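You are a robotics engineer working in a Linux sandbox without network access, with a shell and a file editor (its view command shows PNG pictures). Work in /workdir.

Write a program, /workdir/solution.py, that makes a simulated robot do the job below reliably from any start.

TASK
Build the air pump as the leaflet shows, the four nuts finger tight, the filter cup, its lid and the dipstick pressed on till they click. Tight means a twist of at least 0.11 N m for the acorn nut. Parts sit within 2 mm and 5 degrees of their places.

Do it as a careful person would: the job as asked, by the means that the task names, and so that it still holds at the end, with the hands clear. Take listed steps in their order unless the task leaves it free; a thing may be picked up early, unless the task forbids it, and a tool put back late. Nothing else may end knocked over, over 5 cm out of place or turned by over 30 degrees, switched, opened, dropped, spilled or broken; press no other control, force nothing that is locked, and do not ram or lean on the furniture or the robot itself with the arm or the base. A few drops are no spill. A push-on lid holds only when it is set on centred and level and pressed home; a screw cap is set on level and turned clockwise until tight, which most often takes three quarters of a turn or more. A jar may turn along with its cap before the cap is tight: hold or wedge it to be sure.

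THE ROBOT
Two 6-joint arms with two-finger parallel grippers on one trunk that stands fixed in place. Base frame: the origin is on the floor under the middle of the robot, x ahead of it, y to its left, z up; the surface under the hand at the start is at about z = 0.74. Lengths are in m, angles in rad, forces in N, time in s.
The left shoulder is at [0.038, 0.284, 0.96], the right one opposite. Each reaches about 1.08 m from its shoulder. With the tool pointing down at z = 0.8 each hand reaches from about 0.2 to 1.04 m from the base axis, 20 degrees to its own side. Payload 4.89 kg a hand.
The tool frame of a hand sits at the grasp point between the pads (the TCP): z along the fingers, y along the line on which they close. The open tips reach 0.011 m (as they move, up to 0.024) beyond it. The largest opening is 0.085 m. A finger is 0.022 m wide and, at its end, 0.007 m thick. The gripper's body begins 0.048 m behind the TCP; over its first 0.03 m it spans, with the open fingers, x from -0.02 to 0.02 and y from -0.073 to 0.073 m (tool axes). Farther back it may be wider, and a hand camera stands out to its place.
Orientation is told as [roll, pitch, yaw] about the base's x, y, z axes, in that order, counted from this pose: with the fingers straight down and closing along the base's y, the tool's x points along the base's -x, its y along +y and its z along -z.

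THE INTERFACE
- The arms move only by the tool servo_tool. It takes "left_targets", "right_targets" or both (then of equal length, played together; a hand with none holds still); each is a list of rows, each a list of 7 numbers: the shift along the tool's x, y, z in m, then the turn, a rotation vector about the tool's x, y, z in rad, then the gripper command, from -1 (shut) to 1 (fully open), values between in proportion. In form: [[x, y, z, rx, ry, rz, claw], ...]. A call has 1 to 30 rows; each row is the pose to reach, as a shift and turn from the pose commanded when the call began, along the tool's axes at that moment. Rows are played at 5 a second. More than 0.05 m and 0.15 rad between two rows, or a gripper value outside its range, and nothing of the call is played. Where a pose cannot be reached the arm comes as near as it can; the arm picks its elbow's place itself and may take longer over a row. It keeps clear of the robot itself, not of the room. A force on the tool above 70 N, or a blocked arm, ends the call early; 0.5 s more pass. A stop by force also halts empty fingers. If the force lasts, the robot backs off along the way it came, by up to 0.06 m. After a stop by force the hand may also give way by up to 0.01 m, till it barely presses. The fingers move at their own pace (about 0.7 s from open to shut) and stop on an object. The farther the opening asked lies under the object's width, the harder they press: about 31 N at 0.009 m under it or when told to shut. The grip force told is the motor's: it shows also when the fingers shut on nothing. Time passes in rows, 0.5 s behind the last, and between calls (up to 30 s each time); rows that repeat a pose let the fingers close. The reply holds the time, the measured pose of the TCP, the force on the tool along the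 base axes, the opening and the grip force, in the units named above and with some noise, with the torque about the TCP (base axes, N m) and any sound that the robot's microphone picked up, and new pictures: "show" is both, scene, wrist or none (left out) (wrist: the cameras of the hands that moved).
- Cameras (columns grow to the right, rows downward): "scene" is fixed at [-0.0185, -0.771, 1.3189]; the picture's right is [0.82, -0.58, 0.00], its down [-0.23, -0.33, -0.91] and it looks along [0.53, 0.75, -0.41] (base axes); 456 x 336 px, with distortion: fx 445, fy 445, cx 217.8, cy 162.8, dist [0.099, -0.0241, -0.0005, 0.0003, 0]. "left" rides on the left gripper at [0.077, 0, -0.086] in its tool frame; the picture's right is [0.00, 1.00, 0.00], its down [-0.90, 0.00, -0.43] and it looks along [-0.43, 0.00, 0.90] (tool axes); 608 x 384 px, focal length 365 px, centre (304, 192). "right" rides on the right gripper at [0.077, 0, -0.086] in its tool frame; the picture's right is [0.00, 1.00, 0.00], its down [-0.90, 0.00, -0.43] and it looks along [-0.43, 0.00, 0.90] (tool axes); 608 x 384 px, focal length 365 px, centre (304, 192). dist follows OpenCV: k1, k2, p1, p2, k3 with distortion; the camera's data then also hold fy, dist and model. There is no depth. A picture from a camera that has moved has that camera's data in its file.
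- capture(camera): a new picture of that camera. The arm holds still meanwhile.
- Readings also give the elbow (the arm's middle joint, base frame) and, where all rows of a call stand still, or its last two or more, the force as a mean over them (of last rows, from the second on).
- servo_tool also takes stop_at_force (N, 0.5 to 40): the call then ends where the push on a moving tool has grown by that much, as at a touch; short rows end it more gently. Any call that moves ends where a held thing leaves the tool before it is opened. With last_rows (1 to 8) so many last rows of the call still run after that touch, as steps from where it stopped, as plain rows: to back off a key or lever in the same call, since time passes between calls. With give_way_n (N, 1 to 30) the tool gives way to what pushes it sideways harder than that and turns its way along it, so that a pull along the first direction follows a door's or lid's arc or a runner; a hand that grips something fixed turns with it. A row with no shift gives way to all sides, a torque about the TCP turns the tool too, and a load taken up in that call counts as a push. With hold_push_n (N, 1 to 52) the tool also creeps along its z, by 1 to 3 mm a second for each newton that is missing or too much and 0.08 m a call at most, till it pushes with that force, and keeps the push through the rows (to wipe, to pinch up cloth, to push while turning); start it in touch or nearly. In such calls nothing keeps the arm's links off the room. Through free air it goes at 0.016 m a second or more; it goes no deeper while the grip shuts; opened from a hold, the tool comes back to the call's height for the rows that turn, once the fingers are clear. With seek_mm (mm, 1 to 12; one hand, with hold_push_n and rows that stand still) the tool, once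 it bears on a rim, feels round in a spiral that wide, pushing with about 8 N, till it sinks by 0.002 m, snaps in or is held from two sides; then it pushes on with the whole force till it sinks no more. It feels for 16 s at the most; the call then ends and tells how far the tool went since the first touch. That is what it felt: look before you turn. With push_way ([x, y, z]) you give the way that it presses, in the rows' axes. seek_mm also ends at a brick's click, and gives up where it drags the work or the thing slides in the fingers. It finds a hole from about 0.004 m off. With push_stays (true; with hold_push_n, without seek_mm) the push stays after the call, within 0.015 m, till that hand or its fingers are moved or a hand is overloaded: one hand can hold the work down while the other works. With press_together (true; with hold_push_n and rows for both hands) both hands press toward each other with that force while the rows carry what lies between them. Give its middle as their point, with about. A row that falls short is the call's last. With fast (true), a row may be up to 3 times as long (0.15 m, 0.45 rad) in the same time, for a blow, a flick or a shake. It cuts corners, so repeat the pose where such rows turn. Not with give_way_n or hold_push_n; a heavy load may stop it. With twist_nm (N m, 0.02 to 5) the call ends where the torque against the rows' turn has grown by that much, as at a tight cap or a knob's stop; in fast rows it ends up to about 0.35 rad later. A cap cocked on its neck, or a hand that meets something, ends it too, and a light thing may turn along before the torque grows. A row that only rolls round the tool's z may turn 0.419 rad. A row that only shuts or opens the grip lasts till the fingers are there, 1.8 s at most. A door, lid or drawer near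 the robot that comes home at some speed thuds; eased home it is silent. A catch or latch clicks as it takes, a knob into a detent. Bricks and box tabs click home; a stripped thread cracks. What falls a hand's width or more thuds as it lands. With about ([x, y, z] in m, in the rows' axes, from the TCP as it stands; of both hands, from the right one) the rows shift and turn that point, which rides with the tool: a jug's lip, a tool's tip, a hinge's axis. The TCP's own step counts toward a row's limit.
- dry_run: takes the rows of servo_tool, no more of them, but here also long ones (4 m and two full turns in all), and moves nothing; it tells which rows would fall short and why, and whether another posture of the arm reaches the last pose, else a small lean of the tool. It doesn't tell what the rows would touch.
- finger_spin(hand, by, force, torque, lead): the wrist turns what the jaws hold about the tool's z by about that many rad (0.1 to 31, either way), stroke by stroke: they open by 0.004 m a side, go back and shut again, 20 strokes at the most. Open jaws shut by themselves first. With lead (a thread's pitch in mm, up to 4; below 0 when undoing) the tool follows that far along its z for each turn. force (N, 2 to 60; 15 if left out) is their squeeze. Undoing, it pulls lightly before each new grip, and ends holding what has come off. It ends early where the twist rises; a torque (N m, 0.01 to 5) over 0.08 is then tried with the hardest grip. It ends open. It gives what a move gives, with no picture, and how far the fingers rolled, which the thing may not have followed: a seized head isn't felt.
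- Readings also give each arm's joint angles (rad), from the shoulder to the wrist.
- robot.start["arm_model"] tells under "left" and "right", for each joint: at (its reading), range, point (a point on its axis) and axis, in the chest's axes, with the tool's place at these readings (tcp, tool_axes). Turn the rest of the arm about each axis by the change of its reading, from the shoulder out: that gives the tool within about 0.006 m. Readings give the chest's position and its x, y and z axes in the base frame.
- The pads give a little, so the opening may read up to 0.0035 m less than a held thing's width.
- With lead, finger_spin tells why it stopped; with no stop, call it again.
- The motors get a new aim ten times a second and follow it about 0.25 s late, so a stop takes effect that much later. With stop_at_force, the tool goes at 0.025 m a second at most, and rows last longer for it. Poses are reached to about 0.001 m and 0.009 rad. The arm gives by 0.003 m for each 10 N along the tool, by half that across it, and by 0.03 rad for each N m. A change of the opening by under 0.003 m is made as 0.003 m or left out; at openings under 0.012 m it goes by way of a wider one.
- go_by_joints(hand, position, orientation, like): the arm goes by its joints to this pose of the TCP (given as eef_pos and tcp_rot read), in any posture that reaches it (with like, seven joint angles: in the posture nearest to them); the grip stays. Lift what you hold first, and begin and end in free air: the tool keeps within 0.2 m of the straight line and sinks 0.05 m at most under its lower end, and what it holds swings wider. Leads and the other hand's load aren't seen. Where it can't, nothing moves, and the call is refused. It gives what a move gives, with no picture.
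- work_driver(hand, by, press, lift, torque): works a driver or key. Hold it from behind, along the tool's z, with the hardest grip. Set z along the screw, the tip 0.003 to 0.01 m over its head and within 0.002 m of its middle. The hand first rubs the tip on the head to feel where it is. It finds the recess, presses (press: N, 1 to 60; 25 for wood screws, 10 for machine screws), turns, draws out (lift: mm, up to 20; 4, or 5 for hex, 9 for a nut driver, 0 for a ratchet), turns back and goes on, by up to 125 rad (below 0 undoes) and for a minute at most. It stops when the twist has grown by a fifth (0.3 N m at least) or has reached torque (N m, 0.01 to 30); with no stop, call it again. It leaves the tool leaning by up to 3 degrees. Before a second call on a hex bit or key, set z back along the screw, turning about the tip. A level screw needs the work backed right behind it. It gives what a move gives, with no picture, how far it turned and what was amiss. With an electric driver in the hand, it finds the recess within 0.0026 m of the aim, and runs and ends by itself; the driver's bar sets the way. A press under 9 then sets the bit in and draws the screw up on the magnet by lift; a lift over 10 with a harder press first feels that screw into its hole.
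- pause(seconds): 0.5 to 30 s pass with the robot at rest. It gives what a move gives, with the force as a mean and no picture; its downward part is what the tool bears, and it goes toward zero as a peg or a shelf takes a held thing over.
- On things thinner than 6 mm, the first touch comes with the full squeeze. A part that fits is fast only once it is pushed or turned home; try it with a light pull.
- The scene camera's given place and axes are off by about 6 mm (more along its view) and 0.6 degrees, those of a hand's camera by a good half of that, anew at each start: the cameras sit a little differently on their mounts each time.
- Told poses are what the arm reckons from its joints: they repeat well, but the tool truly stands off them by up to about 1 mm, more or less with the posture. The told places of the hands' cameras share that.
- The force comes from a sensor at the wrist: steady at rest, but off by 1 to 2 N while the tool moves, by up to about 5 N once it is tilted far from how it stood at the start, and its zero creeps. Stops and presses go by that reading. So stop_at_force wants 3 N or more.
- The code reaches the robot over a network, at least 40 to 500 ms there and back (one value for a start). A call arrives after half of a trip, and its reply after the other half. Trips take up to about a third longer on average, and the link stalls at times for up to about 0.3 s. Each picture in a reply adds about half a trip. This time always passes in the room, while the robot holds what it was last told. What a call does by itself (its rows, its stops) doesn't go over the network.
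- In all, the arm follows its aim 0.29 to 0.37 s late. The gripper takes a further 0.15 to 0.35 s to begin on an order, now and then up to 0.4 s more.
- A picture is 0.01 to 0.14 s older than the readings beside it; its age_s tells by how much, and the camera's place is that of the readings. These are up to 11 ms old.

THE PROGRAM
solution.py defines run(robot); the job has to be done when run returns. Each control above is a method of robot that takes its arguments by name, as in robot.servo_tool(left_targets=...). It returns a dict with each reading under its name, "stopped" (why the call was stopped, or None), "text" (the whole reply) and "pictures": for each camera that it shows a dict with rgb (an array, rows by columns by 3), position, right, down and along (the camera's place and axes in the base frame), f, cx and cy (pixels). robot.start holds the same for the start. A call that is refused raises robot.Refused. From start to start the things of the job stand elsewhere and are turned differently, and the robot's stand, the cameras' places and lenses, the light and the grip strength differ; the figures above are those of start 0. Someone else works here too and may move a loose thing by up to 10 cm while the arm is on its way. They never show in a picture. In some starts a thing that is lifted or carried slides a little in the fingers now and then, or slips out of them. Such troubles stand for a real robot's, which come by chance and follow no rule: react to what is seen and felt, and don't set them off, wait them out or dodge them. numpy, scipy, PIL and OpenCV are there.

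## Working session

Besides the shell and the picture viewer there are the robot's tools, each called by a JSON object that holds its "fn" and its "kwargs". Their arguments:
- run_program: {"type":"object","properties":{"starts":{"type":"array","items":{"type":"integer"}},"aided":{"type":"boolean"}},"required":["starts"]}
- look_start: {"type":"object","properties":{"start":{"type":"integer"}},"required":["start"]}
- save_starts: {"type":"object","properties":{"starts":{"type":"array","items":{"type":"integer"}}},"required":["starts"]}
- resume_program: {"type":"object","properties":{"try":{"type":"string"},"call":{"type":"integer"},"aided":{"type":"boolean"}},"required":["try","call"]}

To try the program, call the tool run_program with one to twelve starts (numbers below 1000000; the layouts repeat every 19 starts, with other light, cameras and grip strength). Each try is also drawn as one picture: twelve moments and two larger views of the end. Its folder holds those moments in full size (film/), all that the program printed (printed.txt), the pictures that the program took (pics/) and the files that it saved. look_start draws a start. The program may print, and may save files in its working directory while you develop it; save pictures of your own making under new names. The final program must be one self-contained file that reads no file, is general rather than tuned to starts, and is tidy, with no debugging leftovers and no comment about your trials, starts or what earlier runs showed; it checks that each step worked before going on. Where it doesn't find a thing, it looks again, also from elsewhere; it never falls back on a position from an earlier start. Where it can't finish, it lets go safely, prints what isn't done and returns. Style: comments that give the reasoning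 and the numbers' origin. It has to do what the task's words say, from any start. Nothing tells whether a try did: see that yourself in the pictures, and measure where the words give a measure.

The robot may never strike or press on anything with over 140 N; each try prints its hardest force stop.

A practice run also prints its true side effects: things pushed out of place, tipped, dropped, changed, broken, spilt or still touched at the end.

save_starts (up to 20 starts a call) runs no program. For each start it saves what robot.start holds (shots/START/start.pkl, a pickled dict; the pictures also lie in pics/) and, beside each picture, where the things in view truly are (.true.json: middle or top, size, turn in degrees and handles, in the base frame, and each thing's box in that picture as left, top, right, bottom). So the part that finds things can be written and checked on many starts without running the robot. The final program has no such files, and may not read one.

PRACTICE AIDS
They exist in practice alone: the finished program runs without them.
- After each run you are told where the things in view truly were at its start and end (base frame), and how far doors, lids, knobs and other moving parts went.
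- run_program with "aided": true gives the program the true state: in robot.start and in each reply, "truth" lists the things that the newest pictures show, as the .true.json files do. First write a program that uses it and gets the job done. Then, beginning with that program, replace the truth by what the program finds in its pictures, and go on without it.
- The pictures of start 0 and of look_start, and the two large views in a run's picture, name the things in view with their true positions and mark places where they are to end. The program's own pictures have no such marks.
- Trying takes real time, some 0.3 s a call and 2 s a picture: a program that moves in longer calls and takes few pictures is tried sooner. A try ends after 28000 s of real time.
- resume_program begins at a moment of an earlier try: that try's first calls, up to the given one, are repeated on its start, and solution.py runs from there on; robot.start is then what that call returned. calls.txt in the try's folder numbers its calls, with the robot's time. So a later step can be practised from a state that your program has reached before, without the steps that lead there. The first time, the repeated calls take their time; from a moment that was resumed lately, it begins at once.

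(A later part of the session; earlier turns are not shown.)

```bash
cd /workdir && cat src/a_geometry.py src/b_arm.py
```

```text
"""Builds the air pump of the leaflet with two arms and their hand cameras.

The program measures the pump and its own camera mounts, surveys the bench, and then takes the
leaflet's steps in order. Each part is found, looked at closely, gripped, looked at again in the
fingers, set in by feel and checked in a last picture. Lengths are in m, angles in rad, forces in N.
Sizes of parts, bench fittings and gripper were measured in calibrated hand-camera pictures.
"""
import dataclasses
import functools
import itertools
import math

import cv2
import numpy as np
from scipy.spatial import ConvexHull
from scipy.spatial.transform import Rotation

MM = 0.001
DEG = np.pi / 180
UP = np.array([0.0, 0.0, 1.0])
DOWNWARD = np.diag([-1.0, 1.0, -1.0])      # the tool's axes at roll = pitch = yaw = 0


class Failed(Exception):
    """A step cannot be done; the message tells why."""


class Mishap(Exception):
    """A move met something or the part left the fingers; the step may be tried again."""


# ---------------------------------------------------------------------------------------------
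# Geometry. A pose is a 4 x 4 matrix.
# ---------------------------------------------------------------------------------------------
def pose(position=(0, 0, 0), axes=None):
    result = np.eye(4)
    result[:3, 3] = position
    if axes is not None:
        result[:3, :3] = axes
    return result


def turn(x=0.0, y=0.0, z=0.0):
    """The rotation matrix of a rotation vector."""
    return cv2.Rodrigues(np.array([x, y, z], float))[0]


UPRIGHT, ON_SIDE, UPSIDE_DOWN = np.eye(3), turn(x=np.pi / 2), turn(x=np.pi)


def rotation_vector(axes):
    return Rotation.from_matrix(axes).as_rotvec()


def inverse(frame):
    return pose(-frame[:3, :3].T @ frame[:3, 3], frame[:3, :3].T)


def apply(frame, points):
    return np.asarray(points, float) @ frame[:3, :3].T + frame[:3, 3]


def shifted(frame, shift):
    return pose(frame[:3, 3] + shift, frame[:3, :3])


def backed(frame, distance):
    """A tool pose drawn back along its fingers."""
    return shifted(frame, -distance * frame[:3, 2])


def unit(vector):
    return vector / (np.linalg.norm(vector, axis=-1, keepdims=True) + 1e-12)


def heading(angle):
    return np.array([math.cos(angle), math.sin(angle), 0.0])


def bearing(vector):
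    return math.atan2(vector[1], vector[0])


def wrap(angle, period=2 * np.pi):
    return (angle + period / 2) % period - period / 2


def angle_between(a, b):
    return np.arccos(np.clip(unit(a) @ unit(b), -1, 1))


def tool_axes(side, lean=0.0):
    """Fingers down, the camera toward the bearing `side`, the hand leaning that way by `lean`."""
    return turn(z=side + np.pi) @ turn(y=-lean) @ DOWNWARD


class Solids:
    """Boxes with rounded upright edges (a full rounding makes a cylinder) to keep clear of."""

    def __init__(self, items):
        self.into = np.array([inverse(frame) for frame, _, _ in items])
        self.middle = np.array([frame[:3, 3] for frame, _, _ in items])
        self.half = np.array([half for _, half, _ in items], float)
        self.rounding = np.array([rounding for _, _, rounding in items], float)

    def distances(self, points, which=slice(None)):
        """Signed distances, solids by points."""
        into, half, rounding = self.into[which], self.half[which], self.rounding[which, None]
        local = np.abs(points @ into[:, :3, :3].transpose(0, 2, 1) + into[:, None, :3, 3])
        x, y, z = (local - half[:, None]).transpose(2, 0, 1)
        x, y = x + rounding, y + rounding
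        side = np.hypot(np.maximum(x, 0), np.maximum(y, 0)) + np.minimum(np.maximum(x, y), 0) - rounding
        return np.hypot(np.maximum(side, 0), np.maximum(z, 0)) + np.minimum(np.maximum(side, z), 0)

    def clearance(self, balls):
        """The least gap to a set of balls (x, y, z, radius), or to each of a stack of sets; 3 cm at most."""
        flat = balls.reshape(-1, 4)
        low, high = flat[:, :3].min(0), flat[:, :3].max(0)
        extent = math.dist(low, high) / 2 + flat[:, 3].max()
        near = np.flatnonzero(self.distances((low + high)[None] / 2)[:, 0] < extent + 0.03)
        gaps = (self.distances(flat[:, :3], near) - flat[:, 3]).min(0, initial=0.03)
        return gaps.reshape(balls.shape[:-1]).min(-1)

    def hide(self, eye, points):
        """Which of the points lie behind a solid; the last 6 mm before a point are not tested."""
        points = np.atleast_2d(points)
        ends = points + 6 * MM * unit(eye - points)
        samples = ends[:, None] + (eye - ends)[:, None] * np.linspace(0, 1, 40)[:, None] ** 1.5
        return (self.distances(samples.reshape(-1, 3)).min(0).reshape(len(points), -1) < 0).any(1)


def block(frame, x, y, z, rounding=0.0):
    """A solid given by its ranges in mm along the axes of `frame`."""
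    low, high = np.array([x, y, z], float).T * MM
    return frame @ pose((low + high) / 2), (high - low) / 2, rounding * MM


def post(frame, x, y, radius, z):
    return block(frame, (x - radius, x + radius), (y - radius, y + radius), z, radius)


def box_balls(x, y, z, spacing, radius):
    """Balls over the surface of a box that is given by its ranges; everything in mm."""
    ticks = [np.linspace(low, high, int(np.ceil((high - low) / spacing)) + 1) for low, high in (x, y, z)]
    grid = np.stack(np.meshgrid(*ticks, indexing="ij"), -1)
    shell = np.ones(grid.shape[:3], bool)
    shell[1:-1, 1:-1, 1:-1] = False
    return np.c_[grid[shell], np.full(shell.sum(), radius)] * MM


def rod_balls(start, end, radius, count):
    start, end = np.append(start, radius), np.append(end, radius)
    return start + (end - start) * (np.arange(count) / (count - 1))[:, None]


def moved_balls(frames, balls):
    """Balls carried to a pose, or to each of a stack of poses."""
    moved = np.empty(frames.shape[:-2] + balls.shape)
    moved[..., :3] = balls[:, :3] @ frames[..., :3, :3].swapaxes(-1, -2) + frames[..., None, :3, 3]
    moved[..., 3] = balls[:, 3]
    return moved
# ---------------------------------------------------------------------------------------------
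# The arms
# ---------------------------------------------------------------------------------------------
OPEN = 0.085
# Link lengths of robot.start["arm_model"]: upper arm, forearm, the wrist's side offset, the link
# between the wrist joints, and from the last of them to the TCP.
UPPER_ARM, FOREARM, WRIST_OFFSET, WRIST_LINK, TOOL_LENGTH = 0.425, 0.392, 0.134, 0.1, 0.242
GIVE = 0.0003       # m a newton by which the arm yields along the tool; half of that across it
# The joint ranges, less a margin that also keeps the elbow and the wrist from lying straight.
JOINT_RANGES = [(-1.9, 1.9), (-1.2, 1.9), (0.25, 2.75), (-1.0, 4.6), (0.4, 2.7), (-2.97, 2.97)]
# The hand camera's nominal place in the tool frame; its columns are right, down and along.
CAMERA_MOUNT = pose((0.0768, 0, -0.0866), turn(y=-25.45 * DEG) @ turn(z=90 * DEG))


def tip_reach(gap):
    """How far the finger tips stand beyond the TCP: each swings on a link 57.5 mm long."""
    return np.sqrt(0.0575 ** 2 - (gap / 2 - 0.0057) ** 2) - 0.033


@functools.lru_cache(maxsize=64)
def gripper_balls(gap):
    """The hand in the tool frame, in groups. The radii are the safety margins."""
    g, tip = gap / MM / 2, tip_reach(gap) / MM
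    finger = np.vstack([box_balls((-11, 11), (g, g + 7.5), (tip - 38, tip), 7.6, 0.3),
                        box_balls((-8, 8), (g + 14, g + 14), (tip - 38, tip - 7), 8, 1)])
    links = np.vstack([box_balls((-19, 19), (g, g + 22), (tip - 42, tip - 42), 13, 3),
                       box_balls((-19, 19), (g + 33, g + 33), (tip - 52, tip - 52), 10, 4),
                       box_balls((-19, 19), (47 + 0.6 * g,) * 2, (-60, -60), 10, 5),
                       box_balls((-19, 19), (60 + 0.25 * g,) * 2, (-95, -75), 10, 5)])
    mirror = np.array([1, -1, 1, 1])
    body = np.vstack([box_balls((-20, 20), (-40, 40), (-85, -63), 14, 6),
                      box_balls((-54, -35), (-18, 18), (-119, -84), 12, 7),     # the box opposite the camera
                      box_balls((66, 98), (-22, 22), (-114, -84), 12, 7),       # the camera
                      rod_balls((0.04, 0, -0.125), (0.07, 0, -0.11), 0.02, 3),  # its bracket
                      rod_balls((0, 0, -0.12), (0, 0, -0.26), 0.047, 7)])
    return [np.vstack([finger, finger * mirror]), np.vstack([links, links * mirror]), body]


class Arm:
    """One arm: its kinematics, its commanded pose and its moves."""

    def __init__(self, robot, name):
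        self.robot, self.name = robot, name
        self.side = 1 if name == "left" else -1
        # The left arm is the right one's mirror image, so one set of formulas serves both.
        self.mirror = np.diag([1.0, -self.side, 1.0, 1.0])
        shoulder = np.add(robot.start["chest position"], robot.start["arm_model"][name]["point"][0])
        self.shoulder = apply(self.mirror, shoulder)
        self.reply = robot.start
        self.offset = np.zeros(3)      # added to its readings, so that both arms agree on the pump's place
        self.mount = CAMERA_MOUNT
        self.aim = self.measured
        self.opening = self.gap
        self.sureness = 0              # free moves since the commanded pose was last unknown
        self.load = None               # balls round the held part, in the tool frame
        self.unloaded = np.zeros(3)
        self.bound_for = self.aim      # the goal of its last travel
        self.shunned = []              # goals that led to a mishap
        self.sounds = []

    def reading(self, what):
        return self.reply[f"{self.name}_{what}"]

    @property
    def measured(self):
        axes = Rotation.from_euler("xyz", self.reading("tcp_rot")).as_matrix() @ DOWNWARD
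        return pose(self.offset + self.reading("eef_pos"), axes)

    @property
    def gap(self):
        return self.reading("finger_gap")

    def joints(self, tool):
        """The six joint angles for a tool pose, elbow up, or None where it is out of reach."""
        tool = self.mirror @ tool @ self.mirror
        wrist = tool[:3, 3] - TOOL_LENGTH * tool[:3, 2] - self.shoulder
        radius = math.hypot(wrist[0], wrist[1])
        if radius < WRIST_OFFSET + 0.08:
            return None
        pan = bearing(wrist) - math.asin(WRIST_OFFSET / radius)
        out, across = (np.array([heading(pan), heading(pan + np.pi / 2)]) @ tool[:3, :3]).tolist()
        pitch = math.atan2(-out[2], -tool[2, 2])
        link = [math.cos(pitch) * out[axis] - math.sin(pitch) * tool[2, axis] for axis in (0, 1)]
        far = math.sqrt(radius ** 2 - WRIST_OFFSET ** 2) - WRIST_LINK * math.cos(pitch)
        high = wrist[2] + WRIST_LINK * math.sin(pitch)
        bend = (far ** 2 + high ** 2 - UPPER_ARM ** 2 - FOREARM ** 2) / (2 * UPPER_ARM * FOREARM)
        if abs(bend) >= 1:
            return None
        elbow = math.acos(bend)
        lift = math.atan2(far, high) - math.atan2(FOREARM * math.sin(elbow), UPPER_ARM + FOREARM * bend)
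        angles = (pan, lift, elbow, lift + elbow - pitch, math.acos(max(-1, min(1, across[2]))),
                  math.atan2(link[1], -link[0]))
        inside = all(low < angle < high for angle, (low, high) in zip(angles, JOINT_RANGES))
        return np.array(angles) if inside else None

    def forward(self, angles):
        """The tool pose at these joint angles, and balls round the forearm and the wrist."""
        pan, lift, elbow, tilt, swing, roll = angles
        out, across = heading(pan), heading(pan + np.pi / 2)

        def limb(angle):
            return math.sin(angle) * out + math.cos(angle) * UP

        pitch = lift + elbow - tilt
        link = limb(pitch + np.pi / 2)
        z = math.cos(swing) * across - math.sin(swing) * limb(pitch)
        third = -math.cos(swing) * limb(pitch) - math.sin(swing) * across
        x, y = -math.cos(roll) * link - math.sin(roll) * third, math.sin(roll) * link - math.cos(roll) * third
        bend = self.shoulder + UPPER_ARM * limb(lift)
        end = bend + FOREARM * limb(lift + elbow)
        first = end + WRIST_OFFSET * across
        second = first + WRIST_LINK * link
        tool = pose(second + TOOL_LENGTH * z, np.array([x, y, z]).T)
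        balls = np.vstack([rod_balls(bend, end, 0.06, 8), rod_balls(end - 0.02 * across, first, 0.06, 5),
                           rod_balls(first - 0.02 * link, second, 0.055, 4)])
        return self.mirror @ tool @ self.mirror, moved_balls(self.mirror, balls)

    def clearance(self, tool, hand, solids):
        """The least gap of the hand (groups of balls) and the arm to the solids; -1 if out of reach."""
        angles = self.joints(tool)
        if angles is None:
            return -1.0
        links = self.forward(angles)[1]
        # The hand must not fold back onto its own forearm either.
        body = apply(tool, [(0, 0, 0), (0, 0, -0.08), (0.08, 0, -0.1)])
        least = np.linalg.norm(body[:, None] - links[:10, :3], axis=2).min() - 0.125
        for balls in [moved_balls(tool, group) for group in hand] + [links]:
            least = min(least, solids.clearance(balls))
            if least < -0.01:
                break
        return least

    def strain(self, tool):
        """How awkward a pose is: 0 with a level wrist and a well bent elbow, more where it went wrong before."""
        angles = self.joints(tool)
        if angles is None:
            return np.inf
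        _, lift, elbow, tilt, swing, roll = angles.tolist()
        tried = sum(math.dist(tool[:3, 3], other[:3, 3]) < 0.08 and np.linalg.norm(tool - other) < 0.6
                    for other in self.shunned)
        return ((lift + elbow - tilt) ** 2 + 0.5 * (swing - np.pi / 2) ** 2 + 0.03 * roll ** 2
                + 2 * max(0.0, 0.8 - elbow) + max(0.0, elbow - 2.4) + 4 * tried)

    def path(self, start, goal, solids):
        """Legs of free poses from the start to the goal: straight if that is clear, else up, across and down."""
        hand = gripper_balls(self.opening) + ([] if self.load is None else [self.load])
        if self.joints(start) is None or self.joints(goal) is None:
            return None

        def across(a, b):
            first, last = self.joints(a), self.joints(b)
            if first is None or last is None:
                return [a, b]
            count = int(max(np.abs(last - first) / (0.03, 0.04, 0.05, 0.08, 0.08, 0.12))) + 2
            return [self.forward(angles)[0] for angles in np.linspace(first, last, count)]

        def raised(tool, height, along):
            rise = max(0.0, height - tool[2, 3])
            tool = backed(tool, rise / max(0.5, -tool[2, 2])) if along else shifted(tool, rise * UP)
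            # The arm's reach is round, so higher up the hand may have to come in, or go out.
            out = unit((tool[:3, 3] - apply(self.mirror, self.shoulder)) * (1, 1, 0))
            options = (shifted(tool, side * way * out) for way in np.arange(0, 0.2, 0.02) for side in (-1, 1))
            return next((option for option in options if self.joints(option) is not None), tool)

        def free(poses):
            # Near its two ends a path may be as tight as they are; between them it keeps 12 mm,
            # which covers the corners that the lagging arm cuts.
            for tool in poses[len(poses) // 2:] + poses[:len(poses) // 2]:
                wanted = min(0.012, *(room - 0.002 + 0.1 * np.linalg.norm(tool[:3, 3] - end[:3, 3])
                                      for end, room in ends))
                if self.clearance(tool, hand, solids) < wanted:
                    return False
            return True

        ends = [(end, self.clearance(end, hand, solids)) for end in (start, goal)]
        low = min(start[2, 3], goal[2, 3])
        for height in low + np.array([0, 0.04, 0.08, 0.13, 0.18, 0.24, 0.3, 0.36]):
            for out_along, in_along in itertools.product((False, True), repeat=2):
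                a, b = raised(start, height, out_along), raised(goal, height, in_along)
                legs = [line(start, a, 0.02), across(a, b), line(b, goal, 0.02)]
                if free(sum(legs, [])):
                    return legs
        return None

    def travel(self, goal, solids):
        """Goes to a pose through free air."""
        self.bound_for = goal
        legs = self.path(self.aim, goal, solids)
        if legs is None:
            # Between two awkward postures the way leads by an easy one, high over the bench.
            easy = pose((0.55, 0.25 * self.side, 1.1), DOWNWARD)
            halves = self.path(self.aim, easy, solids), self.path(easy, goal, solids)
            if None in halves:
                raise Mishap(f"the {self.name} hand has no free way")
            legs = halves[0] + halves[1]
        rows = [self.aim]
        for leg in legs:
            for before, tool in zip(leg, leg[1:]):
                if not small_step(rows[-1], tool):
                    rows.append(before)
            if not np.allclose(rows[-1], leg[-1]):
                rows.append(leg[-1])
        self.move(*rows[1:], goal)

    def play(self, poses, **options):
        """Plays up to 30 poses as one call and keeps track of the commanded pose."""
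        back = inverse(self.aim)
        claw = float(np.clip(2 * self.opening / OPEN - 1, -1, 1))
        rows = [[*map(float, (back @ tool)[:3, 3]), *map(float, rotation_vector((back @ tool)[:3, :3])), claw]
                for tool in poses]
        self.note(self.robot.servo_tool(**{self.name + "_targets": rows}, **options))
        if not self.reply["stopped"]:
            self.aim = poses[-1]
            return False
        # After a stop the commanded pose lies on the rows' line, as far along as the tool got.
        passed = [tool for a, b in zip([self.aim] + poses, poses) for tool in line(a, b, 0.2 * MM, 0.002)]
        here = self.measured
        self.aim = min(passed, key=lambda tool: np.linalg.norm(tool[:3, 3] - here[:3, 3])
                       + 0.01 * np.linalg.norm(tool[:3, :3] - here[:3, :3]))
        return True

    def note(self, reply):
        self.reply = reply
        if reply.get("heard"):
            self.sounds.append(str(reply["heard"]))

    def move(self, *poses, step=0.04):
        """Straight moves that are to meet nothing."""
        rows = [tool for a, b in zip((self.aim,) + poses, poses) for tool in line(a, b, step)[1:]]
        for first in range(0, len(rows), 30):
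            if self.play(rows[first:first + 30]):
                self.sureness = 0
                raise Mishap(f"the {self.name} hand was stopped: {self.reply['stopped']}")
        self.anchor()

    def anchor(self):
        """Ties the commanded pose to the readings; for free air only, where the arm is not bent.

        The arm comes to rest on a grid of about 1 mm and 9 mrad, so one reading is a poor guess of
        the commanded pose. The readings are averaged, the more the longer nothing has upset it.
        """
        error = inverse(self.aim) @ self.measured
        if np.linalg.norm(error[:3, 3]) > 2.5 * MM or np.linalg.norm(rotation_vector(error[:3, :3])) > 0.02:
            self.sureness = 0
        self.sureness += 1
        self.aim = self.aim @ pose(error[:3, 3] * max(0.25, 1 / self.sureness),
                                   turn(*rotation_vector(error[:3, :3]) * max(0.1, 1 / self.sureness)))

    def settle(self, goal, within=0.5 * MM):
        """Goes to a pose close by, and tries up to three times for the nearest point of the grid."""
        self.move(goal)
        for _ in range(3):
            error = goal[:3, 3] - self.measured[:3, 3]
            if np.hypot(*error[:2]) < within and abs(error[2]) < 2 * within:
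                break
            self.play([shifted(self.aim, 0.8 * error)])

    def feel(self, shift, force, step=4 * MM):
        """Moves in a straight line till the push has grown by `force`; tells whether it did."""
        rows = line(self.aim, shifted(self.aim, shift), step)[1:]
        return any(self.play(rows[first:first + 30], stop_at_force=force) for first in range(0, len(rows), 30))

    def grip(self, opening):
        self.opening = float(np.clip(opening, 0, OPEN))
        self.play([self.aim])

    def force(self):
        """The force on the tool at rest."""
        self.play([self.aim] * 2)
        return np.array(self.reading("mean force"))

    def tare(self):
        """Notes what the sensor reads in free air, as that changes with the load and the hand's tilt."""
        self.unloaded = self.force()

    def ease(self):
        """Takes back a push, so that the hand does not spring when it lets go."""
        for _ in range(4):
            push = self.force() - self.unloaded
            if np.linalg.norm(push) < 2.5:
                break
            along = self.aim[:3, 2]
            self.play([shifted(self.aim, 0.5 * GIVE * (push + (push @ along) * along))])
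        # The arm is no longer bent, so it stands where it is told to.
        self.aim, self.sureness = pose(self.measured[:3, 3], self.aim[:3, :3]), 0

    def press(self, force, **options):
        """Pushes straight down with a force; gives the tool's pose under that push."""
        aim = self.aim
        self.play([aim] * 10, hold_push_n=force, push_way=[float(part) for part in -aim[2, :3]], **options)
        self.aim, pressed = aim, self.measured
        self.ease()
        return pressed

    def picture(self):
        """A view from the hand's camera, once the arm has come to rest."""
        self.play([self.aim] * 2, show="wrist")
        return HandView(self.reply["pictures"][self.name], self.measured[:3, 3], self.gap, self.mount)

    def rebase(self, shift):
        self.offset = self.offset + shift
        self.aim = shifted(self.aim, shift)


def line(a, b, step, swing=0.14):
    """Poses from a to b, both included, no more than `step` and `swing` apart."""
    shift, rotation = b[:3, 3] - a[:3, 3], rotation_vector(a[:3, :3].T @ b[:3, :3])
    count = max(1, int(np.ceil(max(np.linalg.norm(shift) / step, np.linalg.norm(rotation) / swing))))
    return [pose(a[:3, 3] + share * shift, a[:3, :3] @ turn(*share * rotation))
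            for share in np.linspace(0, 1, count + 1)]


def small_step(a, b):
    return len(line(a, b, 0.04)) == 2
```

```bash
cd /workdir && cat src/c_vision.py src/d_parts.py
```

```text
# ---------------------------------------------------------------------------------------------
# Seeing. Things are measured by fitting the edges of their shapes to the edges in pictures.
# ---------------------------------------------------------------------------------------------
def ring(diameter, z, x=0.0, y=0.0, corners=24):
    """A level circle, or a regular polygon; in mm like all outlines."""
    angles = np.arange(corners) * 2 * np.pi / corners
    return np.c_[x + diameter / 2 * np.cos(angles), y + diameter / 2 * np.sin(angles), np.full(corners, z)]


def slab(width, length, rounding, z, x=0.0, y=0.0):
    """A level rectangle with rounded corners."""
    points = []
    for quarter, (right, ahead) in enumerate([(1, 1), (-1, 1), (-1, -1), (1, -1)]):
        for angle in (quarter + np.linspace(0, 1, 4)) * np.pi / 2:
            points.append((x + right * (width / 2 - rounding) + rounding * np.cos(angle),
                           y + ahead * (length / 2 - rounding) + rounding * np.sin(angle), z))
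    return np.array(points)


def prism(outline, top):
    return np.vstack([outline, np.c_[outline[:, :2], np.full(len(outline), top)]])


def lathe(*steps, x=0.0, y=0.0):
    """A round body from pairs of diameter and height."""
    return np.vstack([ring(diameter, z, x, y) for diameter, z in steps])


class Shape:
    """Convex bodies, whose outlines show, and rims drawn on them.

    `holes` are rims that have another colour inside; `screens` are bodies that only hide.
    """

    def __init__(self, bodies, rims=(), holes=(), screens=()):
        self.bodies = [np.array(body, float) * MM for body in bodies]
        self.holes = [np.array(hole, float) * MM for hole in holes]
        self.rims = [np.array(rim, float) * MM for rim in rims] + self.holes
        self.planes = [np.unique(ConvexHull(body).equations.round(6), axis=0)
                       for body in self.bodies + [np.array(body, float) * MM for body in screens]]
        self.corners = np.vstack(self.bodies + self.rims)

    def hides(self, eye, points, margin=0.25 * MM):
        """Which points lie behind or in a body that is shrunk by `margin`; all in the shape's frame."""
        hidden = np.zeros(len(points), bool)
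        for planes in self.planes:
            start = points @ planes[:, :3].T + planes[:, 3] + margin
            rate = planes[:, :3] @ eye + planes[:, 3] + margin - start
            crossing = -start / np.where(np.abs(rate) < 1e-9, 1e-9, rate)
            enter = np.where(rate < -1e-9, crossing, 0).max(1, initial=0)
            leave = np.where(rate > -1e-9, crossing, 1).min(1, initial=1)
            hidden |= enter < leave
        return hidden

    def edges(self, view, frame, spacing=2.0):
        """Points on the edges that face the camera, `spacing` pixels apart, and their directions."""
        loops = list(self.rims)
        for body in self.bodies:
            pixels = view.pixels(apply(frame, body)).astype(np.float32)
            loops.append(body[cv2.convexHull(pixels, returnPoints=False)[:, 0]])
        points, directions = [], []
        for loop in loops:
            loop = np.vstack([loop, loop[:1]])
            run = np.r_[0, np.cumsum(np.linalg.norm(np.diff(view.pixels(apply(frame, loop)), axis=0), axis=1))]
            count = int(np.clip(run[-1] / spacing, 6, 300))
            place = np.interp((np.arange(count) + 0.5) / count * run[-1], run, np.arange(len(loop)))
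            side = np.minimum(place.astype(int), len(loop) - 2)
            directions.append(loop[side + 1] - loop[side])
            points.append(loop[side] + (place - side)[:, None] * directions[-1])
        points, directions = np.vstack(points), unit(np.vstack(directions))
        shown = ~self.hides(apply(inverse(frame), view.eye), points)
        return apply(frame, points[shown]), directions[shown] @ frame[:3, :3].T


def sample(image, pixels):
    """The image's values at fractional pixels, an array of any shape that ends in (column, row)."""
    grid = pixels.astype(np.float32).reshape(len(pixels), -1, 2)
    values = cv2.remap(image, grid, None, cv2.INTER_LINEAR, borderMode=cv2.BORDER_CONSTANT)
    return values.reshape(pixels.shape[:-1] + image.shape[2:])


# Ranges of hue (degrees, -60 to 300), saturation and brightness, with the bench top as grey 1.
PAINTS = {
    "green": ((130, 175), (0.2, 1), (0.3, 9)),
    "red": ((-12, 7), (0.4, 1), (0.15, 9)),
    "orange": ((6, 18), (0.58, 1), (0.4, 9)),
    "copper": ((15, 33), (0.48, 1), (0.3, 9)),          # the board's wood has its hue, but is paler
    "wood": ((14, 32), (0.25, 0.52), (0.3, 9)),
    "brass": ((30, 65), (0.36, 1), (0.15, 9)),          # also the yellow of element and dipstick
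    "blue": ((195, 240), (0.5, 1), (0.2, 9)),
    "pump blue": ((203, 230), (0.25, 0.7), (0.2, 1.2)),
    "black": ((-60, 300), (0, 0.35), (0, 0.48)),
    "dark grey": ((-60, 300), (0, 0.25), (0.2, 0.62)),
    "glint": ((-60, 300), (0, 0.5), (1.5, 9)),          # a shiny face that mirrors the lamp
    "metal": ((-60, 300), (0, 0.27), (0.52, 9)),
}


class View:
    """A picture with its camera's pose. `rgb` is balanced so that the bench top is a grey of 128."""

    def __init__(self, rgb, camera, focal, centre, free):
        self.rgb, self.camera, self.focal, self.centre, self.free = rgb, camera, focal, centre, free
        self.slope = [cv2.Scharr(rgb, cv2.CV_32F, dx, 1 - dx, scale=1 / 32) for dx in (1, 0)]
        # Most of a picture is plain, so the median slope is the grain; an edge has to stand out of it.
        slopes = np.linalg.norm(self.slope[0][::3, ::3], axis=2)[free[::3, ::3] > 0]
        self.faint = 2.0 + 2 * float(np.median(np.append(slopes, 1)))
        self.masks = {}

    @property
    def eye(self):
        return self.camera[:3, 3]

    def paint(self, name):
        """1 where the picture has this colour, else 0."""
        if name not in self.masks:
            hsv = cv2.cvtColor(self.rgb / 128, cv2.COLOR_RGB2HSV)
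            hsv[..., 0] = (hsv[..., 0] + 60) % 360 - 60
            low, high = np.transpose(PAINTS[name])
            self.masks[name] = ((hsv >= low) & (hsv <= high)).all(2) * self.free
        return self.masks[name]

    def outline(self, shape, frame, corner=(0, 0), size=None):
        """The shape drawn into a window of the picture: 1 in its holes, 2 on the rest of it."""
        drawing = np.zeros(self.free.shape if size is None else size[::-1], np.uint8)
        for value, loops in ((2, shape.bodies), (1, shape.holes)):
            for loop in loops:
                sixteenths = np.clip((self.pixels(apply(frame, loop)) - corner) * 16, -5e4, 5e4).astype(np.int32)
                cv2.fillConvexPoly(drawing, cv2.convexHull(sixteenths), value, shift=4)
        return drawing

    def window(self, shape, frame, paint):
        """The shape's drawing with 8 pixels round it, and the free, painted and glinting pixels there."""
        pixels = np.clip(self.pixels(apply(frame, shape.corners)), -200, 800)
        corner = np.floor(pixels.min(0)).astype(int) - 8
        size = tuple(map(int, np.ceil(pixels.max(0)) + 8 - corner))
        return self.outline(shape, frame, corner, size), *(
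            cv2.warpAffine(mask, np.c_[np.eye(2), -corner], size)
            for mask in (self.free, self.paint(paint), self.paint("glint")))

    def colouring(self, shape, frame, paint):
        """The paint's share inside a shape and in a margin round it."""
        drawing, free, painted, glint = self.window(shape, frame, paint)
        inside = cv2.erode(drawing, np.ones((3, 3))) == 2
        near, wide = (cv2.dilate(drawing, np.ones((width, width))) > 0 for width in (5, 13))
        # Glints may be of any colour, so they count little against the paint.
        counted = (free - 0.8 * glint * (1 - painted))[inside].sum()
        return painted[inside].sum() / max(counted, 1), painted[wide & ~near].sum() / max((wide & ~near).sum(), 1)

    def centred(self, shape, frame, paint):
        """The pose shifted level, so that the shape lies on the middle of its patch of paint."""
        for _ in range(2):
            drawing, free, painted, glint = self.window(shape, frame, paint)
            patch = np.argwhere((painted > 0) & (cv2.dilate(drawing, np.ones((7, 7))) > 0) | (glint * drawing > 0))
            drawn = np.argwhere(drawing * free == 2)
            if len(patch) and len(drawn):
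                pixel = self.pixels(frame[:3, 3]) + (patch.mean(0) - drawn.mean(0))[::-1]
                frame = pose(self.on_level(pixel, frame[2, 3]), frame[:3, :3])
        return frame

    def pixels(self, points):
        local = (np.asarray(points) - self.eye) @ self.camera[:3, :3]
        return self.centre + self.focal * local[..., :2] / np.maximum(local[..., 2:], 0.005)

    def on_level(self, pixels, height):
        """Where the rays through these pixels meet a level plane."""
        flat = (np.asarray(pixels, float) - self.centre) / self.focal
        rays = np.concatenate([flat, np.ones(flat.shape[:-1] + (1,))], -1) @ self.camera[:3, :3].T
        return self.eye + rays * (height - self.eye[2]) / np.minimum(rays[..., 2:], -0.05)

    def match(self, shape, frame, spread):
        """Pairs the shape's edges with the picture's, searching about twice `spread` pixels each way.

        Gives the points; how many pixels each moves across its edge per m; how many pixels off
        the picture's edge lies; and how distinct that edge is, from 0 to 1.
        """
        points, directions = shape.edges(self, frame)
        pixels = self.pixels(points)
        shown = sample(self.free, pixels) > 0.5 if len(points) else np.zeros(0, bool)
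        points, directions, pixels = points[shown], directions[shown], pixels[shown]
        if not len(points):
            return points, points, np.zeros(0), np.zeros(0)
        along = unit(self.pixels(points + 0.1 * MM * directions) - pixels)
        normal = along[:, ::-1] * (1, -1)
        reach = int(2 * spread + 2)
        offsets = np.arange(-reach, reach + 1)
        grid = pixels[:, None] + offsets[:, None] * normal[:, None]
        dx, dy = (sample(slope, grid) for slope in self.slope)
        power = ((dx * normal[:, 0, None, None] + dy * normal[:, 1, None, None]) ** 2).sum(2)
        # An edge that runs another way than the shape's counts for less.
        strength = np.sqrt(power) * power / ((dx ** 2 + dy ** 2).sum(2) + 1e-6)
        before, here, after = strength[:, :-2], strength[:, 1:-1], strength[:, 2:]
        peak = offsets[1:-1] + np.clip(0.5 * (after - before) / np.maximum(2 * here - before - after, 1e-6), -0.5, 0.5)
        distinct = np.where((here >= before) & (here >= after), here ** 2 / (here ** 2 + self.faint ** 2), 0)
        distinct *= sample(self.free, grid)[:, 1:-1]
        best = np.argmax(distinct * here ** 0.3 * np.exp(-0.5 * (peak / spread) ** 2), 1)
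        index = np.arange(len(points)), best
        depth = (points - self.eye) @ self.camera[:3, 2]
        local = np.c_[normal * self.focal, -((pixels - self.centre) * normal).sum(1)] / depth[:, None]
        return points, local @ self.camera[:3, :3].T, peak[index], distinct[index]

    def support(self, shape, frame):
        """The share of the shape's edges that the picture shows within a pixel."""
        _, _, off, distinct = self.match(shape, frame, 1.0)
        return float((distinct * np.exp(-0.5 * off ** 2)).sum() / max(len(off), 1))

    def scan(self, shape, frame):
        """How well the shape's edges agree with the picture's when its origin is put at each pixel.

        The outline is only slid, not drawn anew, so this serves for shifts that are small, or level
        in a view from straight above.
        """
        points, directions = shape.edges(self, frame, 1.5)
        pixels = self.pixels(points)
        along = unit(self.pixels(points + 0.1 * MM * directions) - pixels) @ (1, 1j)
        spots = np.rint(pixels - self.pixels(frame[:3, 3])).astype(int)
        low, high = np.minimum(spots.min(0), 0), np.maximum(spots.max(0), 0)
        stencil = np.zeros((high - low + 1)[::-1], complex)
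        np.add.at(stencil, tuple((spots - low).T[::-1]), -along ** 2 / len(spots))
        return sum(cv2.filter2D(field, -1, part.astype(np.float32), anchor=tuple(map(int, -low)),
                                borderType=cv2.BORDER_CONSTANT)
                   for field, part in zip(self.grain, (stencil.real, stencil.imag)))

    def grain(self):
        """The edges' directions as cosine and sine of twice their angle, so that the sign drops out."""
        dx, dy = self.slope
        scale = self.free / ((dx ** 2 + dy ** 2).sum(2) + 2 * self.faint ** 2)
        return [cv2.GaussianBlur(part * scale, (0, 0), 0.8) for part in ((dx ** 2 - dy ** 2).sum(2), 2 * (dx * dy).sum(2))]

    def slide(self, shape, frame, reach):
        """The best agreement within `reach` pixels of where the origin shows, and its pixel."""
        scores = self.scan(shape, frame)
        rows, columns = np.indices(scores.shape)
        column, row = self.pixels(frame[:3, 3])
        scores[np.hypot(rows - row, columns - column) > reach] = -1
        return scores.max(), np.array(np.unravel_index(np.argmax(scores), scores.shape)[::-1], float)


class HandView(View):
    """A hand camera's picture, with the tool pose and the opening at which it was taken."""

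    def __init__(self, picture, position, gap, mount):
        # The camera's axes are told more steadily than the tool's angles, so they give the turn.
        left, _, right = np.linalg.svd(np.c_[picture["right"], picture["down"], picture["along"]])
        self.tool, self.gap = pose(position, left @ right @ CAMERA_MOUNT[:3, :3].T), gap
        rgb = cv2.GaussianBlur(picture["rgb"].astype(np.float32), (0, 0), 0.7)
        logs = np.log(rgb[::4, ::4].reshape(-1, 3) + 4)
        grey = (np.ptp(logs, axis=1) < 0.3) & (logs.mean(1) > np.log(60))
        if grey.any():
            rgb *= 128 / np.exp(np.median(logs[grey], 0))
        free = np.pad(np.ones(np.subtract(rgb.shape[:2], 6), np.float32), 3)
        centre = np.array([picture["cx"], picture["cy"]]) - 0.5          # pixels count from their middles
        super().__init__(rgb, self.tool @ mount, picture["f"], centre, free)

    def mask_fingers(self):
        drawing = self.outline(finger_shape(self.gap, whole=True), self.tool)
        self.free = self.free * (cv2.dilate(drawing, np.ones((5, 5))) == 0)
        self.masks.clear()
        return self


def finger_shape(gap, whole=False):
    """The two pads in the tool frame; `whole` adds what carries them."""
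    def box(x, y, z):
        return np.array(list(itertools.product(x, y, z)), float)

    tip = [(side * (7.6 + 3 * np.cos(angle)), -3.6 + 3 * np.sin(angle))
           for side in (1, -1) for angle in np.linspace(0, np.pi / 2, 4)]
    bodies = [np.array([(x, y, z) for x, z in tip + [(10.6, -37.2), (-10.6, -37.2)] for y in (0.15, 7.25)])]
    if whole:
        bodies += [box((-11, 11), (0, 7.5), (-38, 0)), box((-8, 8), (7, 14), (-45, -7)),
                   np.vstack([box((-14, 14), (3, 22), (-60, -35)), box((-14, 14), (3, 45), (-60, -48))])]
    side_face = box((10.6,), (2.1, 7.25), (-37.2, -3.6))[[0, 1, 3, 2]]
    place = np.array([0, gap / 2, tip_reach(gap)]) / MM
    return Shape(*([(loop + place) * (1, side, 1) for loop in loops for side in (1, -1)]
                   for loops in (bodies, [side_face])))


FAR = 100.0         # from this high there is no perspective to speak of


def overhead(views, low, high, height, pitch):
    """The views pieced together as one from far above, true for what lies at this height."""
    x, y = np.meshgrid(np.arange(low[0], high[0], pitch), np.arange(high[1], low[1], -pitch))
    points = np.dstack([x, y, np.full(x.shape, height)])
    rgb, source, nearest = np.zeros(points.shape, np.float32), np.zeros(x.shape, np.uint8), np.full(x.shape, 9.0)
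    for number, view in enumerate(views, 1):
        pixels = view.pixels(points)
        # Each spot is taken from the view that sees it most nearly from above.
        slant = np.linalg.norm(points - view.eye, axis=2) / (view.eye[2] - height)
        take = (sample(view.free, pixels) > 0.99) & (slant < nearest)
        rgb[take], source[take], nearest[take] = sample(view.rgb, pixels)[take], number, slant[take]
    seams = cv2.morphologyEx(source, cv2.MORPH_GRADIENT, np.ones((3, 3))) > 0
    return View(rgb, pose((low[0], high[1], height + FAR), UPSIDE_DOWN), FAR / pitch, np.zeros(2),
                ((source > 0) & ~seams).astype(np.float32))


def peaks(scores, least, apart, most):
    """The pixels of a score map's highest local maxima."""
    rows, columns = np.nonzero((scores > least) & (scores >= cv2.dilate(scores, np.ones((apart, apart)))))
    found = []
    for index in np.argsort(-scores[rows, columns]):
        pixel = np.array([columns[index], rows[index]])
        if all(np.abs(pixel - other).max() > apart / 2 for other in found):
            found.append(pixel)
            if len(found) == most:
                break
    return found


def twist_rows(points, slopes, pivot):
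    """How the edges move in the picture per shift and per turn about `pivot`."""
    return np.c_[slopes, np.cross(points - pivot, slopes)]


def weigh(off, distinct, spread):
    """Edges that lie far off are likely other edges, and count for little."""
    return distinct / (1 + (off / (0.7 * spread)) ** 2) ** 2


def fit(shape, frame, views, play, spreads=(3, 2, 1.5, 1, 1), axes=UPRIGHT):
    """Moves a pose till the shape's edges lie on the pictures' edges.

    `play` tells by how much it may be off, along and about the three `axes`; 0 holds it.
    """
    freedom, moved = np.kron(np.eye(2), axes) * play, np.zeros(6)
    for spread in spreads:
        normal, pull = np.eye(6), -moved
        for view in views:
            points, slopes, off, distinct = view.match(shape, frame, spread)
            rows = twist_rows(points, slopes, frame[:3, 3]) @ freedom
            weighted = rows.T * weigh(off, distinct, spread)
            normal, pull = normal + weighted @ rows, pull + weighted @ off
        step = np.linalg.solve(normal, pull)
        moved += step
        step = freedom @ step
        frame = pose(frame[:3, 3] + step[:3], turn(*step[3:]) @ frame[:3, :3])
    return frame


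def rough_mount(view):
    """The camera's place on the hand to about 1 mm, from where the open fingers show."""
    fingers, tries = finger_shape(view.gap), []
    for depth in np.arange(-16, 17, 2) * MM:
        mount = CAMERA_MOUNT @ pose((0, 0, depth))
        view.camera = view.tool @ mount
        score, pixel = view.slide(fingers, view.tool, 60)
        shift = (view.pixels(view.tool[:3, 3]) - pixel) * inverse(mount)[2, 3] / view.focal
        tries.append((score, mount @ pose((*shift, 0))))
    return max(tries, key=lambda scored: scored[0])[1]


def calibrate(shape, frame, views, mount):
    """Fits an upright thing's pose and the camera's mount together, to the thing and the fingers."""
    play = np.array([0.01, 0.01, 0.01, 0, 0, 0.05, 0.004, 0.004, 0.004, 0.008, 0.008, 0.008])
    moved, fingers = np.zeros(12), finger_shape(views[0].gap)
    for spread in (6, 5, 4, 3, 2, 1.5, 1, 1):
        normal, pull = np.eye(12), -moved
        for view in views:
            view.camera = view.tool @ mount
            for seen, at, loose in ((shape, frame, 1), (fingers, view.tool, 0)):
                points, slopes, off, distinct = view.match(seen, at, spread)
                camera_rows = -twist_rows(points, slopes, view.eye) @ np.kron(np.eye(2), view.camera[:3, :3])
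                rows = np.c_[loose * twist_rows(points, slopes, frame[:3, 3]), camera_rows] * play
                weighted = rows.T * weigh(off, distinct, spread)
                normal, pull = normal + weighted @ rows, pull + weighted @ off
        step = np.linalg.solve(normal, pull)
        moved += step
        step *= play
        frame = pose(frame[:3, 3] + step[:3], turn(*step[3:6]) @ frame[:3, :3])
        mount = mount @ pose(step[6:9], turn(*step[9:]))
    for view in views:
        view.camera = view.tool @ mount
    return frame, mount
# ---------------------------------------------------------------------------------------------
# The kit. A part's frame is at the middle of its underside, turned as it sits on the pump. The
# pump's frame is on the bench under the piston, with x toward the flywheel.
# ---------------------------------------------------------------------------------------------
STUDS = [(19.5, 31), (-19.5, -31), (19.5, -31), (-19.5, 31)]        # crosswise, as nuts are tightened
DECK, STUD_TOP, TUBE, TUBE_TOP, POCKET, SPIGOT = 84.5, 195.4, -52.3, 61.2, 11.6, 4.0
PUMP = Shape(
    [prism(slab(114, 140.2, 1, 0, x=-11.1), 6.3), lathe((109.4, 50.6), (109.4, 65.9))[:, ::-1] + (0, 0, 58.1)]
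    + [lathe((7.7, DECK), (7.7, STUD_TOP - 1.3), (5.2, STUD_TOP), x=x, y=y) for x, y in STUDS],
    rims=[slab(58.1, 82.3, 7.8, DECK), ring(32, 134.8), ring(11.9, TUBE_TOP, TUBE), ring(21.8, TUBE_TOP, TUBE)]
    + [ring(5.2, STUD_TOP, x, y) for x, y in STUDS]
    + [ring(6.5, 8.6, x, y) for x in (-56.2, 34.1) for y in (60.4, -60.4)],
    screens=[np.vstack([slab(76, 100, 14, 6), slab(76, 100, 14, 76), slab(64, 88, 10, DECK - 0.5)]),
             lathe((36, 100), (36, 134.5)), lathe((21.8, 0), (21.8, TUBE_TOP), x=TUBE)])


@dataclasses.dataclass(eq=False)
class Kind:
    name: str
    shape: Shape
    paint: str
    turns: int                  # in how many turns about its axis it is the same; 0 for a round one
    width: float                # mm between the pads, which close along its x
    waist: float                # mm: the height at which the pads take it
    depths: tuple               # mm by which the finger tips may reach past the waist, the best first
    rests: tuple = (UPRIGHT,)   # the ways it can lie
    count: int = 1
    levels: tuple = (0, 9)      # mm over the bench at which it may rest, the likeliest first
    crosswise: float = None     # mm between pads that close along its y, where that is another grip
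    face: Shape = None          # the flat outline by which it is sought, if not by its colour

    @property
    def height(self):
        return self.shape.corners[:, 2].max()

    def resting(self, rest, spot, yaw):
        """Its pose when it rests with its waist over a spot of a level surface."""
        axes = turn(z=yaw) @ rest
        waist = axes[:, 2] * self.waist * MM * (1, 1, 0)
        return pose(spot - waist - (self.shape.corners @ axes[2]).min() * UP, axes)

    def boxes(self):
        """Its bodies as ranges in mm with a rounding."""
        for body in self.shape.bodies:
            low, high = body.min(0) / MM, body.max(0) / MM
            radius = np.linalg.norm(body[:, :2] / MM - (low + high)[:2] / 2, axis=1).max()
            yield *zip(low, high), (high - low)[:2].min() / 2 if radius < 0.51 * (high - low)[:2].max() else 0


def flat(*loops):
    return Shape([], loops)


PLATE_FACE = flat(slab(58, 82, 8, 0), *(ring(9.2, 0, x, y) for x, y in STUDS))


def plate(name, paint, thickness, openings, depths, waist=None, extras=(), **more):
    """A part with the stack's outline and the four holes for the studs."""
    top = slab(58, 82, 8, thickness)
    holes = [ring(9.2, thickness, x, y) for x, y in STUDS] + [ring(size, thickness, 0, y) for size, y in openings]
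    shape = Shape([prism(slab(58, 82, 8, 0), thickness), *extras], [top] if thickness > 5 else [], holes)
    return Kind(name, shape, paint, more.pop("turns", 2), 58, thickness / 2 if waist is None else waist, depths,
                face=PLATE_FACE, **more)


def valve(name, paint):
    return Kind(name, Shape([lathe((16.7, 0), (16.7, 13.5)), lathe((5, 13.5), (5, 15.7))], [ring(16.7, 13.5)]),
                paint, 0, 16.7, 9.5, (3.5, 2), (UPRIGHT, ON_SIDE))


def nut_shape():
    foot, shoulder = ring(16.2, 0, corners=6), ring(16.2, 12.5, corners=6)
    dome = lathe((13, 12.5), *[(13 * np.cos(angle), 13.5 + 6.5 * np.sin(angle)) for angle in np.linspace(0, 1.4, 5)])
    flats = [[foot[side - 1], foot[side], shoulder[side], shoulder[side - 1]] for side in (0, 2, 4)]
    return Shape([np.vstack([foot, shoulder]), dome], flats)


NIPPLE = [lathe(*steps)[:, [0, 2, 1]] * (1, -1, 1) + (0, 0, 11.5)
          for steps in ([(14, 41), (14, 46)], [(7.5, 46), (7.5, 57.6)])]
RACKED = (21, 9, 0)         # on the board's rails, on the board, on the bench
BASE_GASKET = plate("base gasket", "green", 1.5, [(40.2, 0)], (5, 3, 0.4), levels=RACKED)
CYLINDER = plate("finned cylinder", "red", 60, [(44.6, 0)], (12, 4), waist=50, crosswise=82)
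COPPER_GASKET = plate("copper gasket", "copper", 2, [(41.2, 0)], (5, 3, 0.4), levels=RACKED)
VALVE_PLATE = plate("valve plate", "metal", 8, [(18.2, POCKET), (18.2, -POCKET)], (6, 3), levels=RACKED)
INTAKE_VALVE, OUTLET_VALVE = valve("intake valve", "blue"), valve("outlet valve", "brass")
HEAD_GASKET = plate("head gasket", "dark grey", 1.5, [(19.5, POCKET), (19.5, -POCKET)], (5, 3, 0.4), levels=RACKED)
HEAD = plate("cylinder head", "metal", 26, [], (9, 5, 2), waist=18, turns=1,
             extras=[lathe((12.2, 26), (12.2, 33.2), y=SPIGOT), *NIPPLE])
WASHER = Kind("washer", Shape([lathe((16.6, 0), (16.6, 1.6))], holes=[ring(9, 1.6)]), "metal", 0, 16.8, 0.8,
              (2.5, 0.4), count=4, levels=(19, 9, 0), face=flat(ring(16.6, 0), ring(9, 0)))
NUT = Kind("acorn nut", nut_shape(), "brass", 6, 16.2, 9.5, (6.5, 4, 2.5, 1.5), (ON_SIDE, UPRIGHT), count=4, crosswise=14)
CUP = Kind("filter cup", Shape([lathe((43, 0), (43, 10)), lathe((38.6, 10), (38.6, 18.5))], [ring(32.5, 18.5)]),
           "black", 0, 43, 6, (3, 1.5))
ELEMENT = Kind("filter element", Shape([lathe((30, 0), (30, 23))], [ring(30, 23)], [ring(13.5, 23)]),
               "brass", 0, 30, 17, (4, 2), (UPRIGHT, ON_SIDE))
LID = Kind("filter lid", Shape([lathe((44.8, 0), (44.8, 27.5), (42, 29))], [ring(42, 29)]), "orange", 0, 44.8, 18, (7, 3))
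DIPSTICK = Kind("dipstick", Shape([lathe((3.8, 0), (3.8, 38.5)), lathe((11.5, 38.5), (11.5, 46)),
                                   lathe((20, 46), (20, 63))]), "brass", 0, 20, 55, (6, 3), (ON_SIDE,))
KINDS = [BASE_GASKET, CYLINDER, COPPER_GASKET, VALVE_PLATE, INTAKE_VALVE, OUTLET_VALVE, HEAD_GASKET, HEAD,
         WASHER, NUT, CUP, ELEMENT, LID, DIPSTICK]


@dataclasses.dataclass(eq=False)
class Part:
    kind: Kind
    frame: np.ndarray
    score: float = 0.0

    @property
    def waist(self):
        return apply(self.frame, (0, 0, self.kind.waist * MM))

    @property
    def lying(self):
        return self.frame[2, 2] < 0.5

    @property
    def aslant(self):
        return 0.5 < self.frame[2, 2] < np.cos(10 * DEG)

    def solids(self):
        return [block(self.frame, *box) for box in self.kind.boxes()]
```

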